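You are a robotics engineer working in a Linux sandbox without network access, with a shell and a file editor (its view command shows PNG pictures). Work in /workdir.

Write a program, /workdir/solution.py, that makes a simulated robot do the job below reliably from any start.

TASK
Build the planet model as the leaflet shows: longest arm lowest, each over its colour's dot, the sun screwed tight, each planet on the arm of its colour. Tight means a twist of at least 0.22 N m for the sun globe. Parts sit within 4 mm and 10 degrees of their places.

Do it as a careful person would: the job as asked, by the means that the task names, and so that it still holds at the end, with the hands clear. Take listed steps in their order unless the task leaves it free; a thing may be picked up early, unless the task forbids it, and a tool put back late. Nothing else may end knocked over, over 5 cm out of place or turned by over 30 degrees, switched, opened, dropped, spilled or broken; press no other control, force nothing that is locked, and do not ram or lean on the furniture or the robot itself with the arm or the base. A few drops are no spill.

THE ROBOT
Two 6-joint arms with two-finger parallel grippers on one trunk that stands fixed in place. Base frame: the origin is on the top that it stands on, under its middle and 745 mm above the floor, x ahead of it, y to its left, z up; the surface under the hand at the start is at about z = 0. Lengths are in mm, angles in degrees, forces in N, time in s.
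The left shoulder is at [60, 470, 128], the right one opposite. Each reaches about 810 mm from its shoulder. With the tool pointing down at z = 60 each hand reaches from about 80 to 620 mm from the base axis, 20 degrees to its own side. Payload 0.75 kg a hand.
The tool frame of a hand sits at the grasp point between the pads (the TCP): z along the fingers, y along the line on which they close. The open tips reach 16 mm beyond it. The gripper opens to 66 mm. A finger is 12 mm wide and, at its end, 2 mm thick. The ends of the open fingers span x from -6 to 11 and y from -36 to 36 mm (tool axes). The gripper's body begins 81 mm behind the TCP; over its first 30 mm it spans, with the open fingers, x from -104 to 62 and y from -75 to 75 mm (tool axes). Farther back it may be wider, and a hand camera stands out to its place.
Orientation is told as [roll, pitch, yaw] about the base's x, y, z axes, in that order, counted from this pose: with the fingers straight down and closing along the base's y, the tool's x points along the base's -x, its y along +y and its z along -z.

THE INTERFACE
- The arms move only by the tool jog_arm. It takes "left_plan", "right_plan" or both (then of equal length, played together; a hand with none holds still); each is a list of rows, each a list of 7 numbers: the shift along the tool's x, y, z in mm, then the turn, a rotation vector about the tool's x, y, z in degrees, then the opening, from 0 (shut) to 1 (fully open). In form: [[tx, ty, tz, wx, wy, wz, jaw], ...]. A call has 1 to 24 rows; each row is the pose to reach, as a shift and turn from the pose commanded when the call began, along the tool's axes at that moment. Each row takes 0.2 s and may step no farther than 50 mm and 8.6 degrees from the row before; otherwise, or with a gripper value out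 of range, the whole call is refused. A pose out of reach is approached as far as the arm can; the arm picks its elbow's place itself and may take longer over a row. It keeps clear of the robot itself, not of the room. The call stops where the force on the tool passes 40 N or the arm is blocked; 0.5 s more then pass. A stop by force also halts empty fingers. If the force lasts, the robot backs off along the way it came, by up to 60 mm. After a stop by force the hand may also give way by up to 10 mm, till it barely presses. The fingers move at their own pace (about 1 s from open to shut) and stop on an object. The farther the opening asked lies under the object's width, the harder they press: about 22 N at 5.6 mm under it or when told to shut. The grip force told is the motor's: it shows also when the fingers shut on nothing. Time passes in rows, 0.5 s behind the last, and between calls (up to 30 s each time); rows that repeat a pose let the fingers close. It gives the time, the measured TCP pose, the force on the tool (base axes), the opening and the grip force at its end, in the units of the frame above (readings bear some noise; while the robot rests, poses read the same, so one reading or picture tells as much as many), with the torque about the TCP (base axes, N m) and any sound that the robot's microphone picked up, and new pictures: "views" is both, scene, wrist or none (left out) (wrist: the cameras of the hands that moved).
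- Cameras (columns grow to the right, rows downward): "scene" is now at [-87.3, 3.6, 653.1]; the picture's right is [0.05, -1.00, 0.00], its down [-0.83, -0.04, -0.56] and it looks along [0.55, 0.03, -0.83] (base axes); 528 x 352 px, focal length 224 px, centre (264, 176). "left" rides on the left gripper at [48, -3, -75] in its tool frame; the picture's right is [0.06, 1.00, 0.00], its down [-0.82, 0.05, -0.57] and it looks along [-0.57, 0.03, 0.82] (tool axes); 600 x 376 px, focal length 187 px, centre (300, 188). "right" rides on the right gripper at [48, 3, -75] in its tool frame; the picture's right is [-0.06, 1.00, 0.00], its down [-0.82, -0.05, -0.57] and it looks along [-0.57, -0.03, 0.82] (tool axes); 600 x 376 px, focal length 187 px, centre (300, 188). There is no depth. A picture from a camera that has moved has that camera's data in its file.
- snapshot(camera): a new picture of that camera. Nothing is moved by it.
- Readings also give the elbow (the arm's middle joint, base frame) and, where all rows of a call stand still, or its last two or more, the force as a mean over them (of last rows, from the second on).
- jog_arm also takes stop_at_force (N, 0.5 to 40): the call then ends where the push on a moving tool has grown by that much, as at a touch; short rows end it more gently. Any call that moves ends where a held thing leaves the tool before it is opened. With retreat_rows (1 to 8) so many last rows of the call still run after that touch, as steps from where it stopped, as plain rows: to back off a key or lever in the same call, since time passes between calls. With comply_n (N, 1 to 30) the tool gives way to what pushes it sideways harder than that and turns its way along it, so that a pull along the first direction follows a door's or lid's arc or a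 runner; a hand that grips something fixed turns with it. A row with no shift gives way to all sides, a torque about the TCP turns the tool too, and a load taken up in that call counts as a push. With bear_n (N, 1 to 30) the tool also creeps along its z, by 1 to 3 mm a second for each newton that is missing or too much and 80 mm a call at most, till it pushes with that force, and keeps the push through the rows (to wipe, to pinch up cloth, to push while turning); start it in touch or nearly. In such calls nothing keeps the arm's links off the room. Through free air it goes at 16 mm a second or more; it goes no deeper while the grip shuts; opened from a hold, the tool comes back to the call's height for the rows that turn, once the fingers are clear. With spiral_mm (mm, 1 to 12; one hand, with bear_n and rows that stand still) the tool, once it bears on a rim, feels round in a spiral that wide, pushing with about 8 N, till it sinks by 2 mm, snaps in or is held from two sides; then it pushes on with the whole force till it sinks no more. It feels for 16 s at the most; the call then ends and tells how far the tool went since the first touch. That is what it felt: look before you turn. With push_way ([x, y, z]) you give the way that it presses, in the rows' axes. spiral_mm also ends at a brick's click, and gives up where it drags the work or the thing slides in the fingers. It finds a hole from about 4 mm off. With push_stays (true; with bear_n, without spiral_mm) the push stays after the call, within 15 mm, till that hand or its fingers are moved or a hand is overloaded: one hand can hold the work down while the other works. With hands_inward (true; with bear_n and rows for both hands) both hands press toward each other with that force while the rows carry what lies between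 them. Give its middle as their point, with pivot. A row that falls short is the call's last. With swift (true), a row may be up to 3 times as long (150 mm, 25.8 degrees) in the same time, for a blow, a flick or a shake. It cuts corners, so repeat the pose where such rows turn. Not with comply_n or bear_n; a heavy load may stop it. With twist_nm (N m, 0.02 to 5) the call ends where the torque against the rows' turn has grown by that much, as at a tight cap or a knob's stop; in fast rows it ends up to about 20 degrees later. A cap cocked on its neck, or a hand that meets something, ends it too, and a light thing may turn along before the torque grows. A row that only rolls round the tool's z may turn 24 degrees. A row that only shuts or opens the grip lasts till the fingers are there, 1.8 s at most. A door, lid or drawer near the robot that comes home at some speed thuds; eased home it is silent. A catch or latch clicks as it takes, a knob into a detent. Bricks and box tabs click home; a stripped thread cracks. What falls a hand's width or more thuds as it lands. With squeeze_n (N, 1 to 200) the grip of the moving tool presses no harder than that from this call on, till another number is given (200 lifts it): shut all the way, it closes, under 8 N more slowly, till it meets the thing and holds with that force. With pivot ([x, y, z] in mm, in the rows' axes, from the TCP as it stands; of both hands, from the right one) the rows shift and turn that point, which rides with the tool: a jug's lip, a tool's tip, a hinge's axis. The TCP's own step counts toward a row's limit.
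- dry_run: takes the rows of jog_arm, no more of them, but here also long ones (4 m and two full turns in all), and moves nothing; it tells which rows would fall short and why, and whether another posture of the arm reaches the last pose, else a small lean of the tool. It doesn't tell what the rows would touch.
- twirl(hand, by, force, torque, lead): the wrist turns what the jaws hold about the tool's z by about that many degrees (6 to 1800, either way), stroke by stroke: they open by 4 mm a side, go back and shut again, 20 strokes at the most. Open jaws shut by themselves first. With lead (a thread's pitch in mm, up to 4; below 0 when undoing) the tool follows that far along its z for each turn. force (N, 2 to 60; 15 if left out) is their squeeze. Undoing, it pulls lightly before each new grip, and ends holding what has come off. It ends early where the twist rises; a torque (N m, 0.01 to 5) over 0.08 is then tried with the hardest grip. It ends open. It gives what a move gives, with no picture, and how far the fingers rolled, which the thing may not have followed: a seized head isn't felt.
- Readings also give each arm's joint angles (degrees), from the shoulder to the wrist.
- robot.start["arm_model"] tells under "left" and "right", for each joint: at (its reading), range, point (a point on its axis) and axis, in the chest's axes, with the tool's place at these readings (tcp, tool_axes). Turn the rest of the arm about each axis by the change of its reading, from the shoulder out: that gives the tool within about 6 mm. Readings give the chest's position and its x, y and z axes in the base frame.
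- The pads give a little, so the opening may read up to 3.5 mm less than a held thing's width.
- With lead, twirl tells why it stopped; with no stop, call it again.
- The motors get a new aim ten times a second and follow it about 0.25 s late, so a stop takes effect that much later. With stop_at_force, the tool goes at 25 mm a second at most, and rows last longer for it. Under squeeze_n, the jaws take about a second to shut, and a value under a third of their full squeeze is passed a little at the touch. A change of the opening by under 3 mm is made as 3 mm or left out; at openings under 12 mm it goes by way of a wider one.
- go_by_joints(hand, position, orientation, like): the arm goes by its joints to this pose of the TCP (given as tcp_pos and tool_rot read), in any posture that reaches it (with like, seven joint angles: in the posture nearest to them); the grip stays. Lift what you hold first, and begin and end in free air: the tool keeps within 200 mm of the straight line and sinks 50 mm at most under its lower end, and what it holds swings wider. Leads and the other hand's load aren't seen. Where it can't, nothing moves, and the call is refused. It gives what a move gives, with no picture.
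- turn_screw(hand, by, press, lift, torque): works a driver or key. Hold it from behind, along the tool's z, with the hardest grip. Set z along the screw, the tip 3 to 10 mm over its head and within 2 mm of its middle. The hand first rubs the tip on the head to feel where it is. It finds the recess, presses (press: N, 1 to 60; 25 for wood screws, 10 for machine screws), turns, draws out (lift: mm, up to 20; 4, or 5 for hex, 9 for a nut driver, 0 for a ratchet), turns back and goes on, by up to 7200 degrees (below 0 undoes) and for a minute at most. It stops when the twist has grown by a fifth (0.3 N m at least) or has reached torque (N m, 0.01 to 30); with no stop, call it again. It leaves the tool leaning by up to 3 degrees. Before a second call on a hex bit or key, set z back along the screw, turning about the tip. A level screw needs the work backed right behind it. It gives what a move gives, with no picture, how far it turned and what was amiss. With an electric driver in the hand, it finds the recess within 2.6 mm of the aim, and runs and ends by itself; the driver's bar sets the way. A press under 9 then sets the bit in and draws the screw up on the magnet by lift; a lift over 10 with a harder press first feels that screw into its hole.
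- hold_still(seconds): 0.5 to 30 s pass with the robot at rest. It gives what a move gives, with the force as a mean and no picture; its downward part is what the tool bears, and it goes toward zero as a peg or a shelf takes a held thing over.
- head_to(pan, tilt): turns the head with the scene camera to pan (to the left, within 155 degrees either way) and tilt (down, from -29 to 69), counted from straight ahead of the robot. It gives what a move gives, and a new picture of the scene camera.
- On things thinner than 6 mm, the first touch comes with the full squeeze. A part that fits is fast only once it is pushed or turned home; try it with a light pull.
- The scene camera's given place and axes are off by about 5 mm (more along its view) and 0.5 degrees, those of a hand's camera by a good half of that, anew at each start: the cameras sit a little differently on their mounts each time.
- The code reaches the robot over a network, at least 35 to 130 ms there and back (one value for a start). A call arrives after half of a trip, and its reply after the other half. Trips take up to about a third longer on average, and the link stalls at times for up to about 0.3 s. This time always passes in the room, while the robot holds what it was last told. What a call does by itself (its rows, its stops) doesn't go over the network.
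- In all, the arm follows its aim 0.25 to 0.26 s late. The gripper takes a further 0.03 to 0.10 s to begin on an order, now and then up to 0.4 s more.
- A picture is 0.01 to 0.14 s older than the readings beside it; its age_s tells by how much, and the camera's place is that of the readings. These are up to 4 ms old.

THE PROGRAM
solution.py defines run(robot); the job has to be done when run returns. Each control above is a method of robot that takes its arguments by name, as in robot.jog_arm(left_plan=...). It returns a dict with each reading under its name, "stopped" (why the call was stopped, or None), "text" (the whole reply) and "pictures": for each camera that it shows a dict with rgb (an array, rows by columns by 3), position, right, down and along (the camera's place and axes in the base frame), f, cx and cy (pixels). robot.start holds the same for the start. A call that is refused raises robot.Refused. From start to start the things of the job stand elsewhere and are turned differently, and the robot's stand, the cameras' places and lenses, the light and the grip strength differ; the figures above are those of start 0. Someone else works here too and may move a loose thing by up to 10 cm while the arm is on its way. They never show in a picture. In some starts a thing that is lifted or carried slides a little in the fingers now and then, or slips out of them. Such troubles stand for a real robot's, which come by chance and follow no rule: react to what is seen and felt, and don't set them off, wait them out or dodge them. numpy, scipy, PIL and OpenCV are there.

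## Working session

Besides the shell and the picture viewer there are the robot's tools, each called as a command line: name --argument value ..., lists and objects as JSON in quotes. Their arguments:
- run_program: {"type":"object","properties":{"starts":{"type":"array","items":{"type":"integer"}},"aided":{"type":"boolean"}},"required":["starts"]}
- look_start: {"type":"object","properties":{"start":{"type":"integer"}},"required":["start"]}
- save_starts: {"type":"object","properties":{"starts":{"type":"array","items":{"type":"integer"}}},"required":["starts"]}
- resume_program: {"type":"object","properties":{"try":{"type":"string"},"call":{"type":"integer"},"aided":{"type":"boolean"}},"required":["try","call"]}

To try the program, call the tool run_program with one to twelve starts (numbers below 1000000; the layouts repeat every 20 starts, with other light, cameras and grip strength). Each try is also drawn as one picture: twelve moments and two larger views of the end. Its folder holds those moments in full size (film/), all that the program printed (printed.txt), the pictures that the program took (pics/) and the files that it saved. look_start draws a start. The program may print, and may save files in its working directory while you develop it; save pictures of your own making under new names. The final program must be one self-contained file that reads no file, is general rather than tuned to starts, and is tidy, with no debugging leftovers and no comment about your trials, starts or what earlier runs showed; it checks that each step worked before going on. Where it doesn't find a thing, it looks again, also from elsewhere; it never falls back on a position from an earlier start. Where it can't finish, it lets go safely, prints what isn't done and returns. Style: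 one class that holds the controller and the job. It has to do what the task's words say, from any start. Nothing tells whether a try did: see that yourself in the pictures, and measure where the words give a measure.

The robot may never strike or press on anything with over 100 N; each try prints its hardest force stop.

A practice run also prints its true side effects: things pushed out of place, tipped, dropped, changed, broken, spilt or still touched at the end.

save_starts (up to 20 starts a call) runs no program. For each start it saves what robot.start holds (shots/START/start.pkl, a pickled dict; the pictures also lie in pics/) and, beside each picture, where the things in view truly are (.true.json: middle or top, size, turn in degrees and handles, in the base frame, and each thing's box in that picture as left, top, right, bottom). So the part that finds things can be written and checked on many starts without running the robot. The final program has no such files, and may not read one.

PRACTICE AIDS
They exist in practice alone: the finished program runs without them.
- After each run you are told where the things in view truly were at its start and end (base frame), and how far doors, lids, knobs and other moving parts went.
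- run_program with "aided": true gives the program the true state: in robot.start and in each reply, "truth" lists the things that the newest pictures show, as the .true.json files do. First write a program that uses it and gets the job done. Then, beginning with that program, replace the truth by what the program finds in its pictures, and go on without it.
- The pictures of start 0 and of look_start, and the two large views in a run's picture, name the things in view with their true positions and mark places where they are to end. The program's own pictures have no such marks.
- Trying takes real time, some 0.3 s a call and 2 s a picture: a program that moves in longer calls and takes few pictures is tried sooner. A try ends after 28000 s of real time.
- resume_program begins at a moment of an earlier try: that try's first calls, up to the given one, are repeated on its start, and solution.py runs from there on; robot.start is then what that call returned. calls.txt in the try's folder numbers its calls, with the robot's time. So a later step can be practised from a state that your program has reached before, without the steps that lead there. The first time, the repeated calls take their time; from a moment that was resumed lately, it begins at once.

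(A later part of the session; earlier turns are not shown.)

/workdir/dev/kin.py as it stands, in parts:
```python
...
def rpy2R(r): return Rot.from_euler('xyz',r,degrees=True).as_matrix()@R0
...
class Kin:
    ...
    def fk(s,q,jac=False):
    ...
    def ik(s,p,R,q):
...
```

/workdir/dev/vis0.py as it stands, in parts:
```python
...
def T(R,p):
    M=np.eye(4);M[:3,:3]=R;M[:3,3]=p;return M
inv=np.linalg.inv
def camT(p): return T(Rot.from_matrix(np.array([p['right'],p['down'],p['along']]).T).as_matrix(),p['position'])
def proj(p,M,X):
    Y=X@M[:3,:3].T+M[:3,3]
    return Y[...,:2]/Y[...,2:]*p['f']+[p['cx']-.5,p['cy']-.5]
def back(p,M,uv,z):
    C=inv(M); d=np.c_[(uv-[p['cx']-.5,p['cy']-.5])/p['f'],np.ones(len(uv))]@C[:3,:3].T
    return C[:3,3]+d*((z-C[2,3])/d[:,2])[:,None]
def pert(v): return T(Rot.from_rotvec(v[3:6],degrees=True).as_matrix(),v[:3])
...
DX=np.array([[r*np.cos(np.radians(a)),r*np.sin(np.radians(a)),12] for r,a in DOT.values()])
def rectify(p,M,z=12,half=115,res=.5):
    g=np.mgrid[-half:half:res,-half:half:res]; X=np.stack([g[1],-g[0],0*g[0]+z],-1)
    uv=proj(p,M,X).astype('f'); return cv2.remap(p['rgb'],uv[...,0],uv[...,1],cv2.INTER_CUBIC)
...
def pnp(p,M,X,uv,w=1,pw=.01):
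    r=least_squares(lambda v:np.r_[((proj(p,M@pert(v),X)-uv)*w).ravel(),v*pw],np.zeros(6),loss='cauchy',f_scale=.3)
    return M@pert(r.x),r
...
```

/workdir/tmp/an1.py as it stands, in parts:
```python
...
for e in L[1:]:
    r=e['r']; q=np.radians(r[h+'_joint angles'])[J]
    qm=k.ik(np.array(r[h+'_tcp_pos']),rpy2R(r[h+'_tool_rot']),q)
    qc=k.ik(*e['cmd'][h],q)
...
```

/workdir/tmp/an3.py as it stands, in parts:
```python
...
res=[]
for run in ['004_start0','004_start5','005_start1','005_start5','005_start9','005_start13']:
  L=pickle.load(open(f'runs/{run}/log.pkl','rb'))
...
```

```bash
cd /workdir; cat > tmp/an4.py <<'E'
import sys,glob; sys.path.insert(0,'dev')
from vis0 import *
from scipy.spatial import cKDTree
res=pickle.load(open('tmp/res.pkl','rb'))
res=[r for r in res if len(r['d'])>=5]
X=np.concatenate([r['st'][1] for r in res if len(r['d'])>=7])[:,:2]
H=np.histogram2d(X[:,0],X[:,1],np.arange(-100,100.01,.25))[0]; H=ndi.gaussian_filter(H,1.5)
pk=np.argwhere((H==ndi.maximum_filter(H,9))&(H>H.max()*.2)); S=pk*.25-100+.125
S=S[np.min(np.linalg.norm(S[:,None]-DX[None,:,:2],axis=2),1)>11]
print(len(S)); S=np.c_[S,12+0*S[:,0]]; D=DX.copy()
for it in range(4):
    acc=[[] for _ in S]; dacc=[[] for _ in D]; R=[]
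    for r in res:
        p=r['p']; uv=r['st'][0]
        if len(uv)<5: continue
        dist,j=cKDTree(uv).query(proj(p,r['M'],S)); ok=dist<(1.2 if it==0 else .7); i=r['d'][:,0].astype(int)
        Xs=np.r_[S[ok],D[i]]; U=np.r_[uv[j[ok]],r['d'][:,1:3]]
        r['M'],f=pnp(p,r['M'],Xs,U,np.r_[np.ones(ok.sum()),2*np.ones(len(i))][:,None]); r['n']=ok.sum(); r['X']=Xs;r['U']=U
        W=back(p,r['M'],U,12)
        for k,w in zip(np.nonzero(ok)[0],W): acc[k].append(w)
        for k,w in zip(i,W[ok.sum():]): dacc[k].append(w)
        R.append(np.c_[U,U-proj(p,r['M'],Xs),np.arange(len(U))>=ok.sum()])
    sd=np.array([np.std(a,0)[:2].max() for a in acc]); S=np.array([np.median(a,0) for a in acc])[sd<.4]; R=np.concatenate(R)
    print(len(S),np.std(R[R[:,4]==0,2:4],0),np.std(R[R[:,4]==1,2:4],0))
print(np.array([np.median(a,0) for a in dacc])-DX)
rad=R[:,:2]-[299.5,187.5]; rr=np.linalg.norm(rad,axis=1); e=(R[:,2:4]*rad).sum(1)/rr
for a in range(0,300,30): 
    k=(rr>a)&(rr<a+30); print(a,k.sum(),np.round(np.median(e[k]),3) if k.any() else '')
# intrinsics check
def cost(df,dcx,dcy,k1):
    c=0
    for r in res[::6]:
        if 'X' not in r: continue
        p=dict(r['p']);p['f']+=df;p['cx']+=dcx;p['cy']+=dcy
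        U=r['U']-[299.5,187.5]; U=U*(1+k1*(U**2).sum(1,keepdims=True)/187.2**2)+[299.5,187.5]
        c+=pnp(p,r['M'],r['X'],U)[1].cost
    return c
c0=cost(0,0,0,0)
for i,h in enumerate([1,1,1,.005]):
    v=np.eye(4)[i]*h; a,b=cost(*v),cost(*-v); print(i,c0,a,b,'opt',-h*(a-b)/2/(a+b-2*c0))
pickle.dump((res,S),open('tmp/res2.pkl','wb'))
ims=[rectify(r['p'],r['M'],res=.25) for r in res if r.get('n',0)>60][::3]
cv2.imwrite('tmp/a.png',(255*(np.median(ims,0)[...,::-1]/255)**.7).astype('u1'))
E
time python3 tmp/an4.py
```

```text
133
43 [0.22 0.24] [0.07 0.07]
43 [0.17 0.17] [0.07 0.07]
43 [0.16 0.17] [0.08 0.07]
43 [0.16 0.17] [0.08 0.07]
[[-0.01  0.04  0.  ]
 [ 0.   -0.04  0.  ]
 [-0.    0.02  0.  ]
 [ 0.01 -0.01  0.  ]
 [ 0.    0.01  0.  ]
 [-0.01  0.    0.  ]
 [-0.01  0.02  0.  ]
 [ 0.03 -0.01  0.  ]]
0 418 0.005
30 1823 -0.0
60 2418 0.007
90 1771 0.008
120 952 -0.0
150 425 0.002
180 74 -0.007
210 2 0.015
240 0 
270 0 
0 23.95251032239693 24.552274959353962 24.613740022648255 opt 0.02437166507439139
1 23.95251032239693 25.61680440120192 25.805410479611144 opt 0.026812007775647947
2 23.95251032239693 24.566756999873466 24.532027995402473 opt -0.014546005020575598
3 23.95251032239693 25.309289568202797 25.39206226418505 opt 7.40011558264962e-05
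numpy/_core/fromnumeric.py:3860: RuntimeWarning: Mean of empty slice.
  return _methods._mean(a, axis=axis, dtype=dtype,
numpy/_core/_methods.py:144: RuntimeWarning: invalid value encountered in scalar divide
  ret = ret.dtype.type(ret / rcount)
Traceback (most recent call last):
  File "/workdir/tmp/an4.py", line 43, in <module>
    cv2.imwrite('tmp/a.png',(255*(np.median(ims,0)[...,::-1]/255)**.7).astype('u1'))
                                  ~~~~~~~~~~~~~~~~^^^^^^^^^^
IndexError: invalid index to scalar variable.

real	0m2.977s
user	0m2.843s
sys	0m0.326s
```

View /workdir/tmp/a.png

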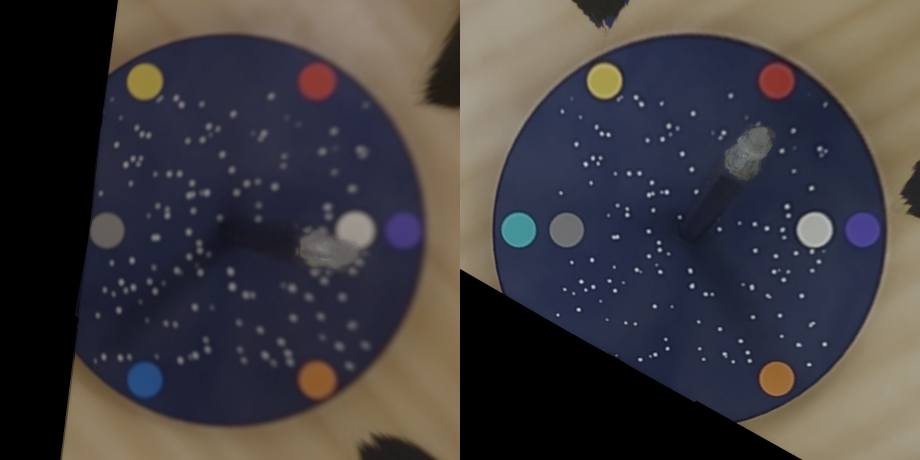

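```bash
cd /workdir; cat > tmp/an5.py <<'E'
import sys,glob; sys.path.insert(0,'dev')
from vis0 import *
from kin import *
res,S=pickle.load(open('tmp/res2.pkl','rb'))
def twists(k,q):
    p,R,Jm=k.fk(q,True); return p,R,Jm
def grav(k,q):
    # gravity torques of point masses at elbow, wrist, gripper
    p,R,Jm=k.fk(q,True); A=Jm[3:].T; g=np.array([0,0,-1.])
    G=p-R[:,2]*120; W=p-R[:,2]*200
    tq=lambda X:(Jm[:3].T+np.cross(A,X-p))@g/1000
    return tq(G),tq(W),A@np.cross(R[:,0]*30,g)/1000
for run in ['005_start1','005_start5','005_start9','005_start13']:
  for h in ('left','right'):
    rs=[r for r in res if r['run']==run and r['h']==h and 'X' in r and len(r['d'])>=6]
    k=Kin(rs[0]['start'],h)
    Bs={tuple(r['B'][:2,3]) for r in rs}; Bs=sorted(Bs)
    for r in rs:
        e=r['e']['r']; q=k.ik(np.array(e[h+'_tcp_pos']),rpy2R(e[h+'_tool_rot']),np.radians(e[h+'_joint angles'])[J]); r['q']=q
        r['tp'],r['tR'],r['J']=k.fk(q,True); r['g']=grav(k,q); r['C']=camT(r['p']); r['qc']=k.ik(*r['e']['cmd'][h],q); r['bi']=Bs.index(tuple(r['B'][:2,3]))
    def f(x,mode):
        out=[]
        for r in rs:
            dq=np.radians(x[:6])
            if mode>=1: dq=dq+np.radians(x[19:25])*r['g'][0]*[0,5,5,10,10,0]
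            if mode>=2: dq=dq+np.radians(x[25:31])*np.tanh(np.degrees(r['qc']-r['q']-np.radians([0,-1.1,-.2,0,-.15,0]))/.15)
            if mode>=3: dq=dq+np.radians(x[31:37])*np.sin(r['q'])+np.radians(x[37:43])*np.cos(r['q'])
            p,R=k.fk(r['q']+dq); C=T(R,p)@inv(T(r['tR'],r['tp']))@r['C']@pert(x[6:12])
            b=x[12+3*r['bi']:15+3*r['bi']]
            M=r['M'].copy(); M[:3,3]+=M[:3,2]*12; M[:3,3]*=1+x[18]/100; M[:3,3]-=M[:3,2]*(12+x[43])
            E=inv(r['B']@pert([b[0],b[1],0,0,0,b[2]]))@C@M
            out.append(np.r_[(E@[0,0,60,1])[:3]-[0,0,60],Rot.from_matrix(E[:3,:3]).as_rotvec(degrees=True)*3])
        return np.array(out)
    pw=np.r_[np.ones(6)*.05,np.ones(3)*.05,np.ones(3)*.3,np.ones(6)*1,.02,np.ones(24)*.1,.1]
    print(run,h,len(rs))
    for mode in (0,1,2,3):
        s=least_squares(lambda x:np.r_[f(x,mode).ravel(),x*pw],np.zeros(44),loss='soft_l1',f_scale=.5); x=s.x
        print('  ',mode,np.std(f(x,mode),0)/[1,1,1,3,3,3],'dq',x[:6],'mnt',x[6:12],'sc',x[[18,43]],*([x[20:24]] if mode==1 else [x[25:31]] if mode==2 else [x[31:43]] if mode==3 else []))
E
time python3 tmp/an5.py
```

```text
005_start1 left 18
   0 [0.19 0.19 0.26 0.09 0.09 0.06] dq [-0.89 -0.27  0.44  2.32 -0.59  1.34] mnt [-1.25 -2.86  3.42 -0.43  0.12  0.04] sc [-0.04  5.61]
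   1 [0.2  0.18 0.25 0.09 0.08 0.06] dq [-0.91 -0.45  0.38  2.33 -0.61  1.35] mnt [-1.33 -3.25  3.9  -0.45  0.13  0.04] sc [-0.09  5.09] [0.06 0.09 0.12 0.09]
   2 [0.2  0.15 0.21 0.09 0.08 0.06] dq [-0.89 -0.45  0.4   2.3  -0.59  1.34] mnt [-1.21 -2.99  3.58 -0.43  0.12  0.02] sc [-0.05  5.42] [ 0.01  0.02 -0.02  0.02 -0.02 -0.01]
   3 [0.21 0.17 0.11 0.09 0.07 0.06] dq [-0.76 -0.97  0.36  1.98 -0.61  1.4 ] mnt [-1.17 -2.32  3.75 -0.41  0.09  0.04] sc [-0.21  6.5 ] [-0.01 -0.37 -0.03  0.92 -0.02  0.01 -0.18  0.1   0.2   0.29  0.2  -0.01]
005_start1 right 22
   0 [0.16 0.24 0.31 0.04 0.08 0.05] dq [ 0.26 -0.06 -0.25  2.07 -2.72 -0.7 ] mnt [-0.69 -2.06 -2.8   0.15 -0.16 -0.12] sc [-0.12  6.82]
   1 [0.23 0.28 0.26 0.04 0.07 0.05] dq [ 0.21 -0.67  0.96  2.11 -2.7  -0.59] mnt [-0.23 -2.22 -3.03  0.13 -0.19 -0.18] sc [-0.19  7.73] [ 0.15 -0.61  0.21  0.3 ]
   2 [0.22 0.28 0.26 0.04 0.07 0.05] dq [ 0.21 -0.69  0.98  2.11 -2.69 -0.59] mnt [-0.22 -2.16 -3.11  0.13 -0.2  -0.17] sc [-0.19  7.91] [ 0.01 -0.   -0.01 -0.   -0.   -0.  ]
   3 [0.15 0.23 0.26 0.04 0.09 0.04] dq [ 0.49 -2.01  2.91  1.58 -2.19 -0.47] mnt [-0.16 -1.08 -3.52  0.15 -0.23 -0.15] sc [-0.58 12.01] [-0.12 -1.15  0.01  0.03 -0.45  0.05 -0.43 -0.36  0.56  0.52  0.64 -0.12]
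005_start5 left 15
   0 [0.93 0.17 0.84 0.24 0.11 0.08] dq [-1.52 -0.1  -0.04  2.34  1.89 -0.67] mnt [ 1.12 -1.59  1.23 -0.37 -0.17 -0.3 ] sc [0.39 5.1 ]
   1 [0.98 0.46 0.75 0.21 0.18 0.09] dq [-1.54 -0.23 -0.49  2.4   2.02 -1.28] mnt [ 2.86 -1.39  0.62 -0.41 -0.33 -0.4 ] sc [0.44 4.88] [ 0.11  0.3   0.51 -0.08]
   2 [0.92 0.46 0.64 0.22 0.16 0.11] dq [-1.53 -0.55 -0.43  2.37  2.08 -1.22] mnt [ 2.98 -1.15  0.07 -0.41 -0.37 -0.38] sc [0.55 5.72] [-0.    0.41 -0.07 -0.    0.03 -0.09]
   3 [0.85 0.36 0.48 0.14 0.09 0.09] dq [-2.15 -3.29  1.75  2.46  1.37 -0.74] mnt [ 0.87 -3.02  1.2  -0.5  -0.13 -0.22] sc [0.84 3.98] [ 0.32 -1.71 -0.62 -0.83  0.83 -0.19  0.48  1.38 -0.14  0.05 -0.14  0.07]
005_start5 right 18
   0 [0.22 0.22 0.41 0.06 0.1  0.06] dq [-0.89  0.07  0.15  3.15 -0.91  3.69] mnt [ 1.05 -1.12  6.04 -0.25 -0.34 -0.15] sc [-0.19  5.5 ]
   1 [0.26 0.25 0.36 0.05 0.11 0.06] dq [-0.87 -0.36 -0.81  3.1  -0.88  3.73] mnt [ 1.15 -0.98  5.82 -0.18 -0.34 -0.13] sc [-0.25  6.3 ] [ 0.14  0.65 -0.19 -0.23]
   2 [0.26 0.25 0.36 0.06 0.11 0.05] dq [-0.89 -0.42 -0.69  3.11 -0.82  3.75] mnt [ 1.03 -1.    5.99 -0.21 -0.33 -0.15] sc [-0.31  6.5 ] [ 0.03 -0.   -0.03  0.01 -0.04 -0.01]
   3 [0.16 0.17 0.29 0.06 0.1  0.05] dq [-1.16 -1.37  1.18  3.28 -1.29  3.74] mnt [ 0.85  0.76  5.56 -0.16 -0.32 -0.1 ] sc [-1.28  9.69] [ 0.18 -1.71 -0.16  0.24 -0.04  0.03  0.42 -0.09  0.91 -0.22  0.51 -0.07]
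005_start9 left 15
   0 [0.19 0.28 0.26 0.08 0.1  0.06] dq [-0.8  -0.07  0.18  0.11  2.12 -2.37] mnt [-0.02 -1.53 -1.37  0.1  -0.1   0.08] sc [0.03 6.27]
   1 [0.17 0.23 0.27 0.08 0.11 0.05] dq [-0.8  -0.02  0.34  0.07  2.03 -2.36] mnt [-0.09 -2.28 -0.61  0.09 -0.13  0.09] sc [0.02 4.95] [-0.   -0.11 -0.06  0.38]
   2 [0.15 0.23 0.22 0.08 0.12 0.06] dq [-0.81 -0.02  0.35  0.07  2.   -2.35] mnt [-0.23 -2.31 -0.52  0.09 -0.11  0.08] sc [-0.02  4.88] [-0.03  0.    0.01 -0.05  0.02 -0.03]
   3 [0.15 0.17 0.2  0.09 0.09 0.06] dq [-0.51 -1.23  0.28 -0.07  2.13 -2.29] mnt [-0.33 -3.03  0.19  0.06 -0.09  0.08] sc [0.76 4.15] [-0.11  0.74 -0.23 -0.1   0.33  0.08 -0.69  0.8  -0.67  0.17 -0.27 -0.06]
005_start9 right 19
   0 [0.53 0.26 0.95 0.12 0.09 0.07] dq [-1.7  -0.27  0.01  3.43  1.02 -1.02] mnt [1.67 0.02 3.99 0.   0.33 0.28] sc [0.07 6.  ]
   1 [0.37 0.25 0.59 0.11 0.07 0.07] dq [-1.81 -0.44  1.98  3.55  1.16 -0.88] mnt [2.   0.39 3.79 0.03 0.29 0.13] sc [0.   7.25] [ 0.03 -1.28  0.23  0.39]
   2 [0.31 0.3  0.37 0.12 0.05 0.06] dq [-1.78 -0.46  1.82  3.53  1.14 -0.89] mnt [ 1.95  0.3   4.11 -0.04  0.28  0.11] sc [-0.06  6.76] [-0.06 -0.05 -0.04 -0.12 -0.01 -0.02]
   3 [0.27 0.22 0.32 0.09 0.05 0.06] dq [-2.43 -1.4   1.78  3.42  1.06 -0.99] mnt [1.66 0.68 3.46 0.03 0.33 0.17] sc [0.15 7.47] [ 0.54 -0.74  0.21  0.64  0.14 -0.06  0.4  -0.14 -0.2   0.09  0.03  0.01]
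005_start13 left 18
   0 [0.2  0.24 0.39 0.09 0.11 0.05] dq [ 1.46 -0.32  0.08  0.68 -3.33 -2.15] mnt [-0.75 -2.16  5.1   0.25 -0.21 -0.06] sc [-0.24  7.77]
   1 [0.22 0.3  0.4  0.11 0.06 0.05] dq [ 1.16 -0.82  1.94  0.79 -3.3  -2.13] mnt [-0.98 -1.64  4.68  0.22 -0.15  0.02] sc [-0.55  8.9 ] [ 0.14 -1.01  0.38  0.34]
   2 [0.23 0.28 0.37 0.11 0.07 0.06] dq [ 1.08 -0.76  2.39  0.82 -3.25 -2.19] mnt [-0.97 -1.18  4.08  0.22 -0.14  0.01] sc [-0.6   9.93] [ 0.04 -0.02 -0.05  0.01 -0.03  0.03]
   3 [0.21 0.17 0.36 0.1  0.06 0.07] dq [ 1.26 -0.12  2.82  2.15 -3.78 -2.25] mnt [-0.73 -0.91  4.78  0.19 -0.2   0.  ] sc [-1.65 11.26] [-0.29 -0.    0.15 -0.61  0.13  0.02  0.02  0.    0.91 -1.37  0.66 -0.02]
005_start13 right 7
   0 [0.38 0.43 0.78 0.05 0.06 0.09] dq [ 2.53  0.88 -0.07 -8.81  0.91  0.11] mnt [-1.89  4.04 -5.75  0.14 -0.46 -0.3 ] sc [1.44 3.54]
   1 [0.27 0.19 0.11 0.11 0.06 0.1 ] dq [ 2.51  2.61 -4.41 -8.71  1.03  0.21] mnt [-1.49  3.52 -4.25  0.3  -0.5  -0.37] sc [-0.16  5.09] [-0.47  2.27 -1.22 -1.13]
   2 [0.3  0.15 0.12 0.11 0.05 0.09] dq [ 2.57  2.73 -3.82 -8.66  0.99  0.24] mnt [-1.58  3.32 -3.64  0.25 -0.48 -0.35] sc [-0.37  4.81] [-0.03  0.02  0.42  0.1   0.04  0.01]
   3 [0.09 0.06 0.07 0.04 0.03 0.03] dq [ 2.9  -0.03 -1.11 -6.8   1.77 -0.99] mnt [-1.48  1.17 -6.55  0.01 -0.41 -0.31] sc [3.47 0.8 ] [-0.01  1.37  0.44  0.42  0.44  0.05 -0.81 -0.19 -2.44 -1.97 -1.82  1.22]
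real	1m14.547s
user	2m0.500s
sys	0m0.317s
```

```bash
cd /workdir; cat > tmp/an6.py <<'E'
import sys,pickle; sys.path.insert(0,'dev')
from kin import *
np.set_printoptions(precision=2,suppress=True,linewidth=200)
def grav(k,q):
    p,R,Jm=k.fk(q,True); A=Jm[3:].T; g=np.array([0,0,-1.])
    G=p-R[:,2]*120
    return (Jm[:3].T+np.cross(A,G-p))@g/1000
for run in ['005_start1','005_start5','005_start9','005_start13']:
  L=pickle.load(open(f'runs/{run}/log.pkl','rb'))
  for h in ('left','right'):
    k=Kin(L[0]['r'],h); D=[];prev=None
    for e in L[1:]:
        if e['h']!=h: continue
        r=e['r']; q=np.radians(r[h+'_joint angles'])[J]
        qm=k.ik(np.array(r[h+'_tcp_pos']),rpy2R(r[h+'_tool_rot']),q); qc=k.ik(*e['cmd'][h],q)
        if prev is not None:
            # direction of the last stretch of the path
            p0,Ra=prev; p1,R1=e['cmd'][h]; w=Rot.from_matrix(Ra.T@R1).as_rotvec()
            qb=k.ik(p0+(p1-p0)*.7,Ra@Rot.from_rotvec(w*.7).as_matrix(),qc); qb2=k.ik(p0+(p1-p0)*.95,Ra@Rot.from_rotvec(w*.95).as_matrix(),qc)
            d=np.degrees(qc-qb); d[np.sign(d)!=np.sign(qc-qb2)]=0
            D.append([np.degrees(qc-qm),d,grav(k,qm),np.degrees(qm)])
        else: print('home',np.degrees(qc-qm))
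        prev=e['cmd'][h]
    D=np.array(D); print(run,h)
    for j in range(6):
        s=''
        for sg in (1,-1):
            m=D[:,1,j]*sg>[.6,2.5,1.5,.6,.6,.6][j]
            if m.sum()>1: s+=f' {sg:+d}: n{m.sum():2d} {D[m,0,j].mean():6.2f} sd {D[m,0,j].std():.2f} g {D[m,2,j].mean():.3f}'
        print('   j',j,s)
    if run=='005_start1':
        for j in (1,2): print(np.c_[D[:,0,j],D[:,1,j],D[:,2,j]*10][np.argsort(D[:,2,j])].T)
E
time python3 tmp/an6.py; grep -A22 -m1 "^t:" runs/005_start1/printed.txt | head -14
```

```text
home [ 0.33 -1.56  0.33 -0.06 -0.2   0.12]
005_start1 left
   j 0  +1: n12  -0.08 sd 0.31 g 0.000 -1: n10  -0.22 sd 0.12 g 0.000
   j 1  +1: n11  -0.11 sd 0.26 g 0.400 -1: n 5  -1.20 sd 0.40 g 0.268
   j 2  +1: n 8   0.20 sd 0.28 g 0.317 -1: n11  -0.89 sd 0.25 g 0.307
   j 3  +1: n12   0.27 sd 0.24 g -0.020 -1: n 8   0.22 sd 0.45 g 0.001
   j 4  +1: n12   0.26 sd 0.24 g 0.012 -1: n 8  -0.29 sd 0.20 g 0.022
   j 5  +1: n12  -0.21 sd 0.60 g 0.000 -1: n10  -0.26 sd 0.23 g 0.000
[[ -0.9   -0.87  -0.7   -1.16  -1.1    0.32   0.31  -1.48   0.06   0.18  -0.95  -1.82  -1.76  -0.26  -0.02   0.03  -2.45  -0.54  -0.31  -2.65  -0.17  -0.33  -0.29]
 [ -5.41   0.44 -12.18   0.   -11.92   5.45   3.7   -3.79   5.49   2.34   0.62  -5.16   0.     8.04   5.    13.04  -1.94  16.44  11.54  -0.89  15.64  14.67   2.59]
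 [  1.71   2.19   2.21   2.22   2.38   2.49   2.78   3.19   3.27   3.38   3.88   3.91   3.95   3.96   4.11   4.22   4.28   4.4    4.46   4.64   4.67   4.82   4.83]]
[[ -0.73   0.54   0.69  -1.13  -1.16  -0.81  -0.94  -0.4   -0.72  -0.14  -1.02  -0.12   0.11  -0.54  -0.57  -0.27   0.09  -1.12  -1.15   0.12  -0.15   0.31  -0.36]
 [-15.22   2.34   5.04 -10.89  -5.47 -19.76  -6.95 -27.09 -14.56  -0.02 -23.16   4.33   5.62  -0.44 -14.2    0.     9.49  -2.99  -6.66  11.94  11.82   4.08  -0.47]
 [  2.85   2.91   2.92   2.93   2.96   2.98   3.05   3.08   3.1    3.1    3.11   3.14   3.15   3.16   3.18   3.21   3.21   3.23   3.33   3.34   3.35   3.38   3.43]]
home [-0.16 -1.4   0.17  0.11  0.06 -0.13]
005_start1 right
   j 0  +1: n14   0.13 sd 0.15 g 0.000 -1: n 8  -0.11 sd 0.14 g 0.000
   j 1  +1: n11  -0.26 sd 0.25 g 0.454 -1: n 6  -1.93 sd 0.33 g 0.380
   j 2  +1: n 8   0.07 sd 0.30 g 0.316 -1: n14  -0.90 sd 0.31 g 0.305
   j 3  +1: n 8   0.26 sd 0.13 g -0.020 -1: n11  -0.13 sd 0.12 g 0.001
   j 4  +1: n16   0.21 sd 0.27 g 0.007 -1: n 5  -0.25 sd 0.29 g 0.028
   j 5  +1: n12   0.22 sd 0.26 g -0.000 -1: n11  -0.11 sd 0.11 g -0.000
[[-0.07 -1.05  0.   -1.68 -1.56 -0.02  0.3  -1.15 -1.81 -1.77 -1.22 -0.15 -2.28 -0.3  -0.27 -2.46 -0.16 -0.09 -0.55 -0.48 -0.19 -0.47 -0.59]
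 [ 1.07 -1.79  1.31 -9.33 -3.    4.9   3.61  0.71 -3.85 -3.24  0.88  2.22 -3.45  8.94 10.94 -4.49  4.76 10.42  8.23  5.51  9.66  4.3  21.82]
 [ 2.8   3.08  3.23  3.25  3.39  3.44  3.63  3.68  3.82  3.83  3.85  3.87  4.08  4.43  4.45  4.47  4.55  4.55  4.88  4.89  4.98  5.02  5.16]]
[[ -0.97  -0.74  -0.53  -0.14  -1.22  -1.15  -0.81  -0.31  -0.9    0.24  -0.48  -0.86  -0.95   0.5    0.28  -1.6   -1.06  -0.23  -0.13  -0.94  -0.96  -0.34   0.41]
 [ -5.03  -7.26  -8.42   3.71  -7.34 -13.    -6.37 -13.    -4.37   3.1  -27.44 -17.51 -15.9    5.92   3.57  -3.99 -13.06   6.07   4.58  -1.23  -2.22   3.26  10.6 ]
 [  2.93   2.94   2.98   3.     3.01   3.01   3.02   3.05   3.06   3.07   3.07   3.08   3.09   3.1    3.12   3.12   3.14   3.18   3.21   3.24   3.26   3.31   3.33]]
home [ 0.31 -1.81  0.22  0.12  0.01  0.34]
005_start5 left
   j 0  +1: n 7   0.18 sd 0.13 g 0.000 -1: n14  -0.29 sd 0.39 g 0.000
   j 1  +1: n12  -0.02 sd 0.09 g 0.305 -1: n 5  -0.71 sd 0.21 g 0.129
   j 2  +1: n 6   0.07 sd 0.17 g 0.314 -1: n13  -0.75 sd 0.21 g 0.304
   j 3  +1: n13   0.43 sd 0.30 g -0.027 -1: n 6  -0.16 sd 0.08 g -0.008
   j 4  +1: n15   0.32 sd 0.26 g 0.005 -1: n 3  -0.24 sd 0.12 g 0.000
   j 5  +1: n10   0.23 sd 0.19 g -0.000 -1: n12  -0.36 sd 0.46 g -0.000
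home [-0.35 -1.73  0.11  0.11 -0.28 -0.42]
005_start5 right
   j 0  +1: n13   0.21 sd 0.08 g 0.000 -1: n10  -0.13 sd 0.20 g 0.000
   j 1  +1: n10  -0.01 sd 0.19 g 0.449 -1: n 5  -1.85 sd 0.22 g 0.348
   j 2  +1: n 7   0.10 sd 0.15 g 0.324 -1: n13  -0.95 sd 0.27 g 0.313
   j 3  +1: n10   0.30 sd 0.20 g -0.030 -1: n11  -0.15 sd 0.17 g -0.002
   j 4  +1: n16   0.20 sd 0.20 g 0.015 -1: n 6  -0.33 sd 0.21 g 0.035
   j 5  +1: n11   0.34 sd 0.18 g 0.000 -1: n11  -0.14 sd 0.31 g 0.000
home [ 0.44 -1.59 -0.03  0.02  0.48  0.25]
005_start9 left
   j 0  +1: n10   0.17 sd 0.16 g 0.000 -1: n12  -0.21 sd 0.16 g 0.000
   j 1  +1: n 8  -0.02 sd 0.13 g 0.428 -1: n 5  -1.83 sd 0.30 g 0.347
   j 2  +1: n 8  -0.02 sd 0.13 g 0.318 -1: n12  -0.95 sd 0.15 g 0.310
   j 3  +1: n10   0.45 sd 0.22 g -0.027 -1: n12  -0.18 sd 0.25 g -0.006
   j 4  +1: n12   0.32 sd 0.10 g 0.010 -1: n 8  -0.27 sd 0.13 g 0.027
   j 5  +1: n11   0.22 sd 0.36 g 0.000 -1: n12  -0.26 sd 0.23 g 0.000
home [ 0.17  0.05 -1.01  0.05  0.33  0.28]
005_start9 right
   j 0  +1: n16   0.25 sd 0.21 g 0.000 -1: n 7  -0.19 sd 0.14 g 0.000
   j 1  +1: n11   0.10 sd 0.16 g 0.354 -1: n 5  -1.31 sd 0.46 g 0.243
   j 2  +1: n 8   0.19 sd 0.12 g 0.315 -1: n12  -1.03 sd 0.21 g 0.300
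   j 3  +1: n 8   0.41 sd 0.12 g -0.030 -1: n14  -0.07 sd 0.19 g -0.013
   j 4  +1: n12   0.30 sd 0.23 g 0.004 -1: n 9  -0.39 sd 0.23 g 0.018
   j 5  +1: n11   0.34 sd 0.28 g -0.000 -1: n10  -0.17 sd 0.21 g -0.000
home [ 0.36 -1.29 -0.03  0.09  0.47  0.18]
005_start13 left
   j 0  +1: n 8   0.05 sd 0.18 g 0.000 -1: n14  -0.25 sd 0.23 g 0.000
   j 1  +1: n11   0.02 sd 0.27 g 0.345 -1: n 7  -0.97 sd 0.49 g 0.230
   j 2  +1: n 8   0.00 sd 0.10 g 0.319 -1: n11  -0.70 sd 0.22 g 0.303
   j 3  +1: n13   0.41 sd 0.16 g -0.029 -1: n10  -0.09 sd 0.21 g -0.005
   j 4  +1: n15   0.18 sd 0.27 g 0.005 -1: n 6  -0.28 sd 0.12 g 0.015
   j 5  +1: n11   0.16 sd 0.24 g 0.000 -1: n12  -0.39 sd 0.30 g 0.000
home [-0.47 -1.57  0.14  0.07  0.16 -0.65]
005_start13 right
   j 0  +1: n13   0.07 sd 0.18 g 0.000 -1: n 9  -0.16 sd 0.12 g 0.000
   j 1  +1: n10  -0.16 sd 0.14 g 0.440 -1: n 4  -1.81 sd 0.38 g 0.319
   j 2  +1: n 5   0.10 sd 0.30 g 0.323 -1: n12  -0.91 sd 0.35 g 0.311
   j 3  +1: n 8   0.25 sd 0.15 g -0.026 -1: n15  -0.09 sd 0.34 g -0.006
   j 4  +1: n14   0.38 sd 0.18 g 0.012 -1: n 6  -0.38 sd 0.17 g 0.020
   j 5  +1: n12   0.12 sd 0.44 g 0.000 -1: n10  -0.18 sd 0.18 g 0.000
t: 1.1
left_tcp_pos: [334.9, 399.7, 294.0]
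left_tool_rot: [0.3, 1.4, 0.2]
left_force: [8.2, -1.9, 6.2]
left_ft_torque: [-0.02, 0.05, -0.02]
left_gripper_width: 66.0
left_grasp_force: 0.1
left_joint angles: [14.3, -12.2, 0.0, 90.7, 0.1, 103.0, 14.4]
left_elbow: [54.9, 471.0, 434.0]
right_tcp_pos: [364.7, -381.1, 300.6]
right_tool_rot: [-0.3, 0.6, 0.1]
right_force: [2.4, 1.5, 3.2]
right_ft_torque: [-0.11, 0.2, -0.02]
right_gripper_width: 66.0
real	0m0.838s
user	0m0.871s
sys	0m0.122s
```

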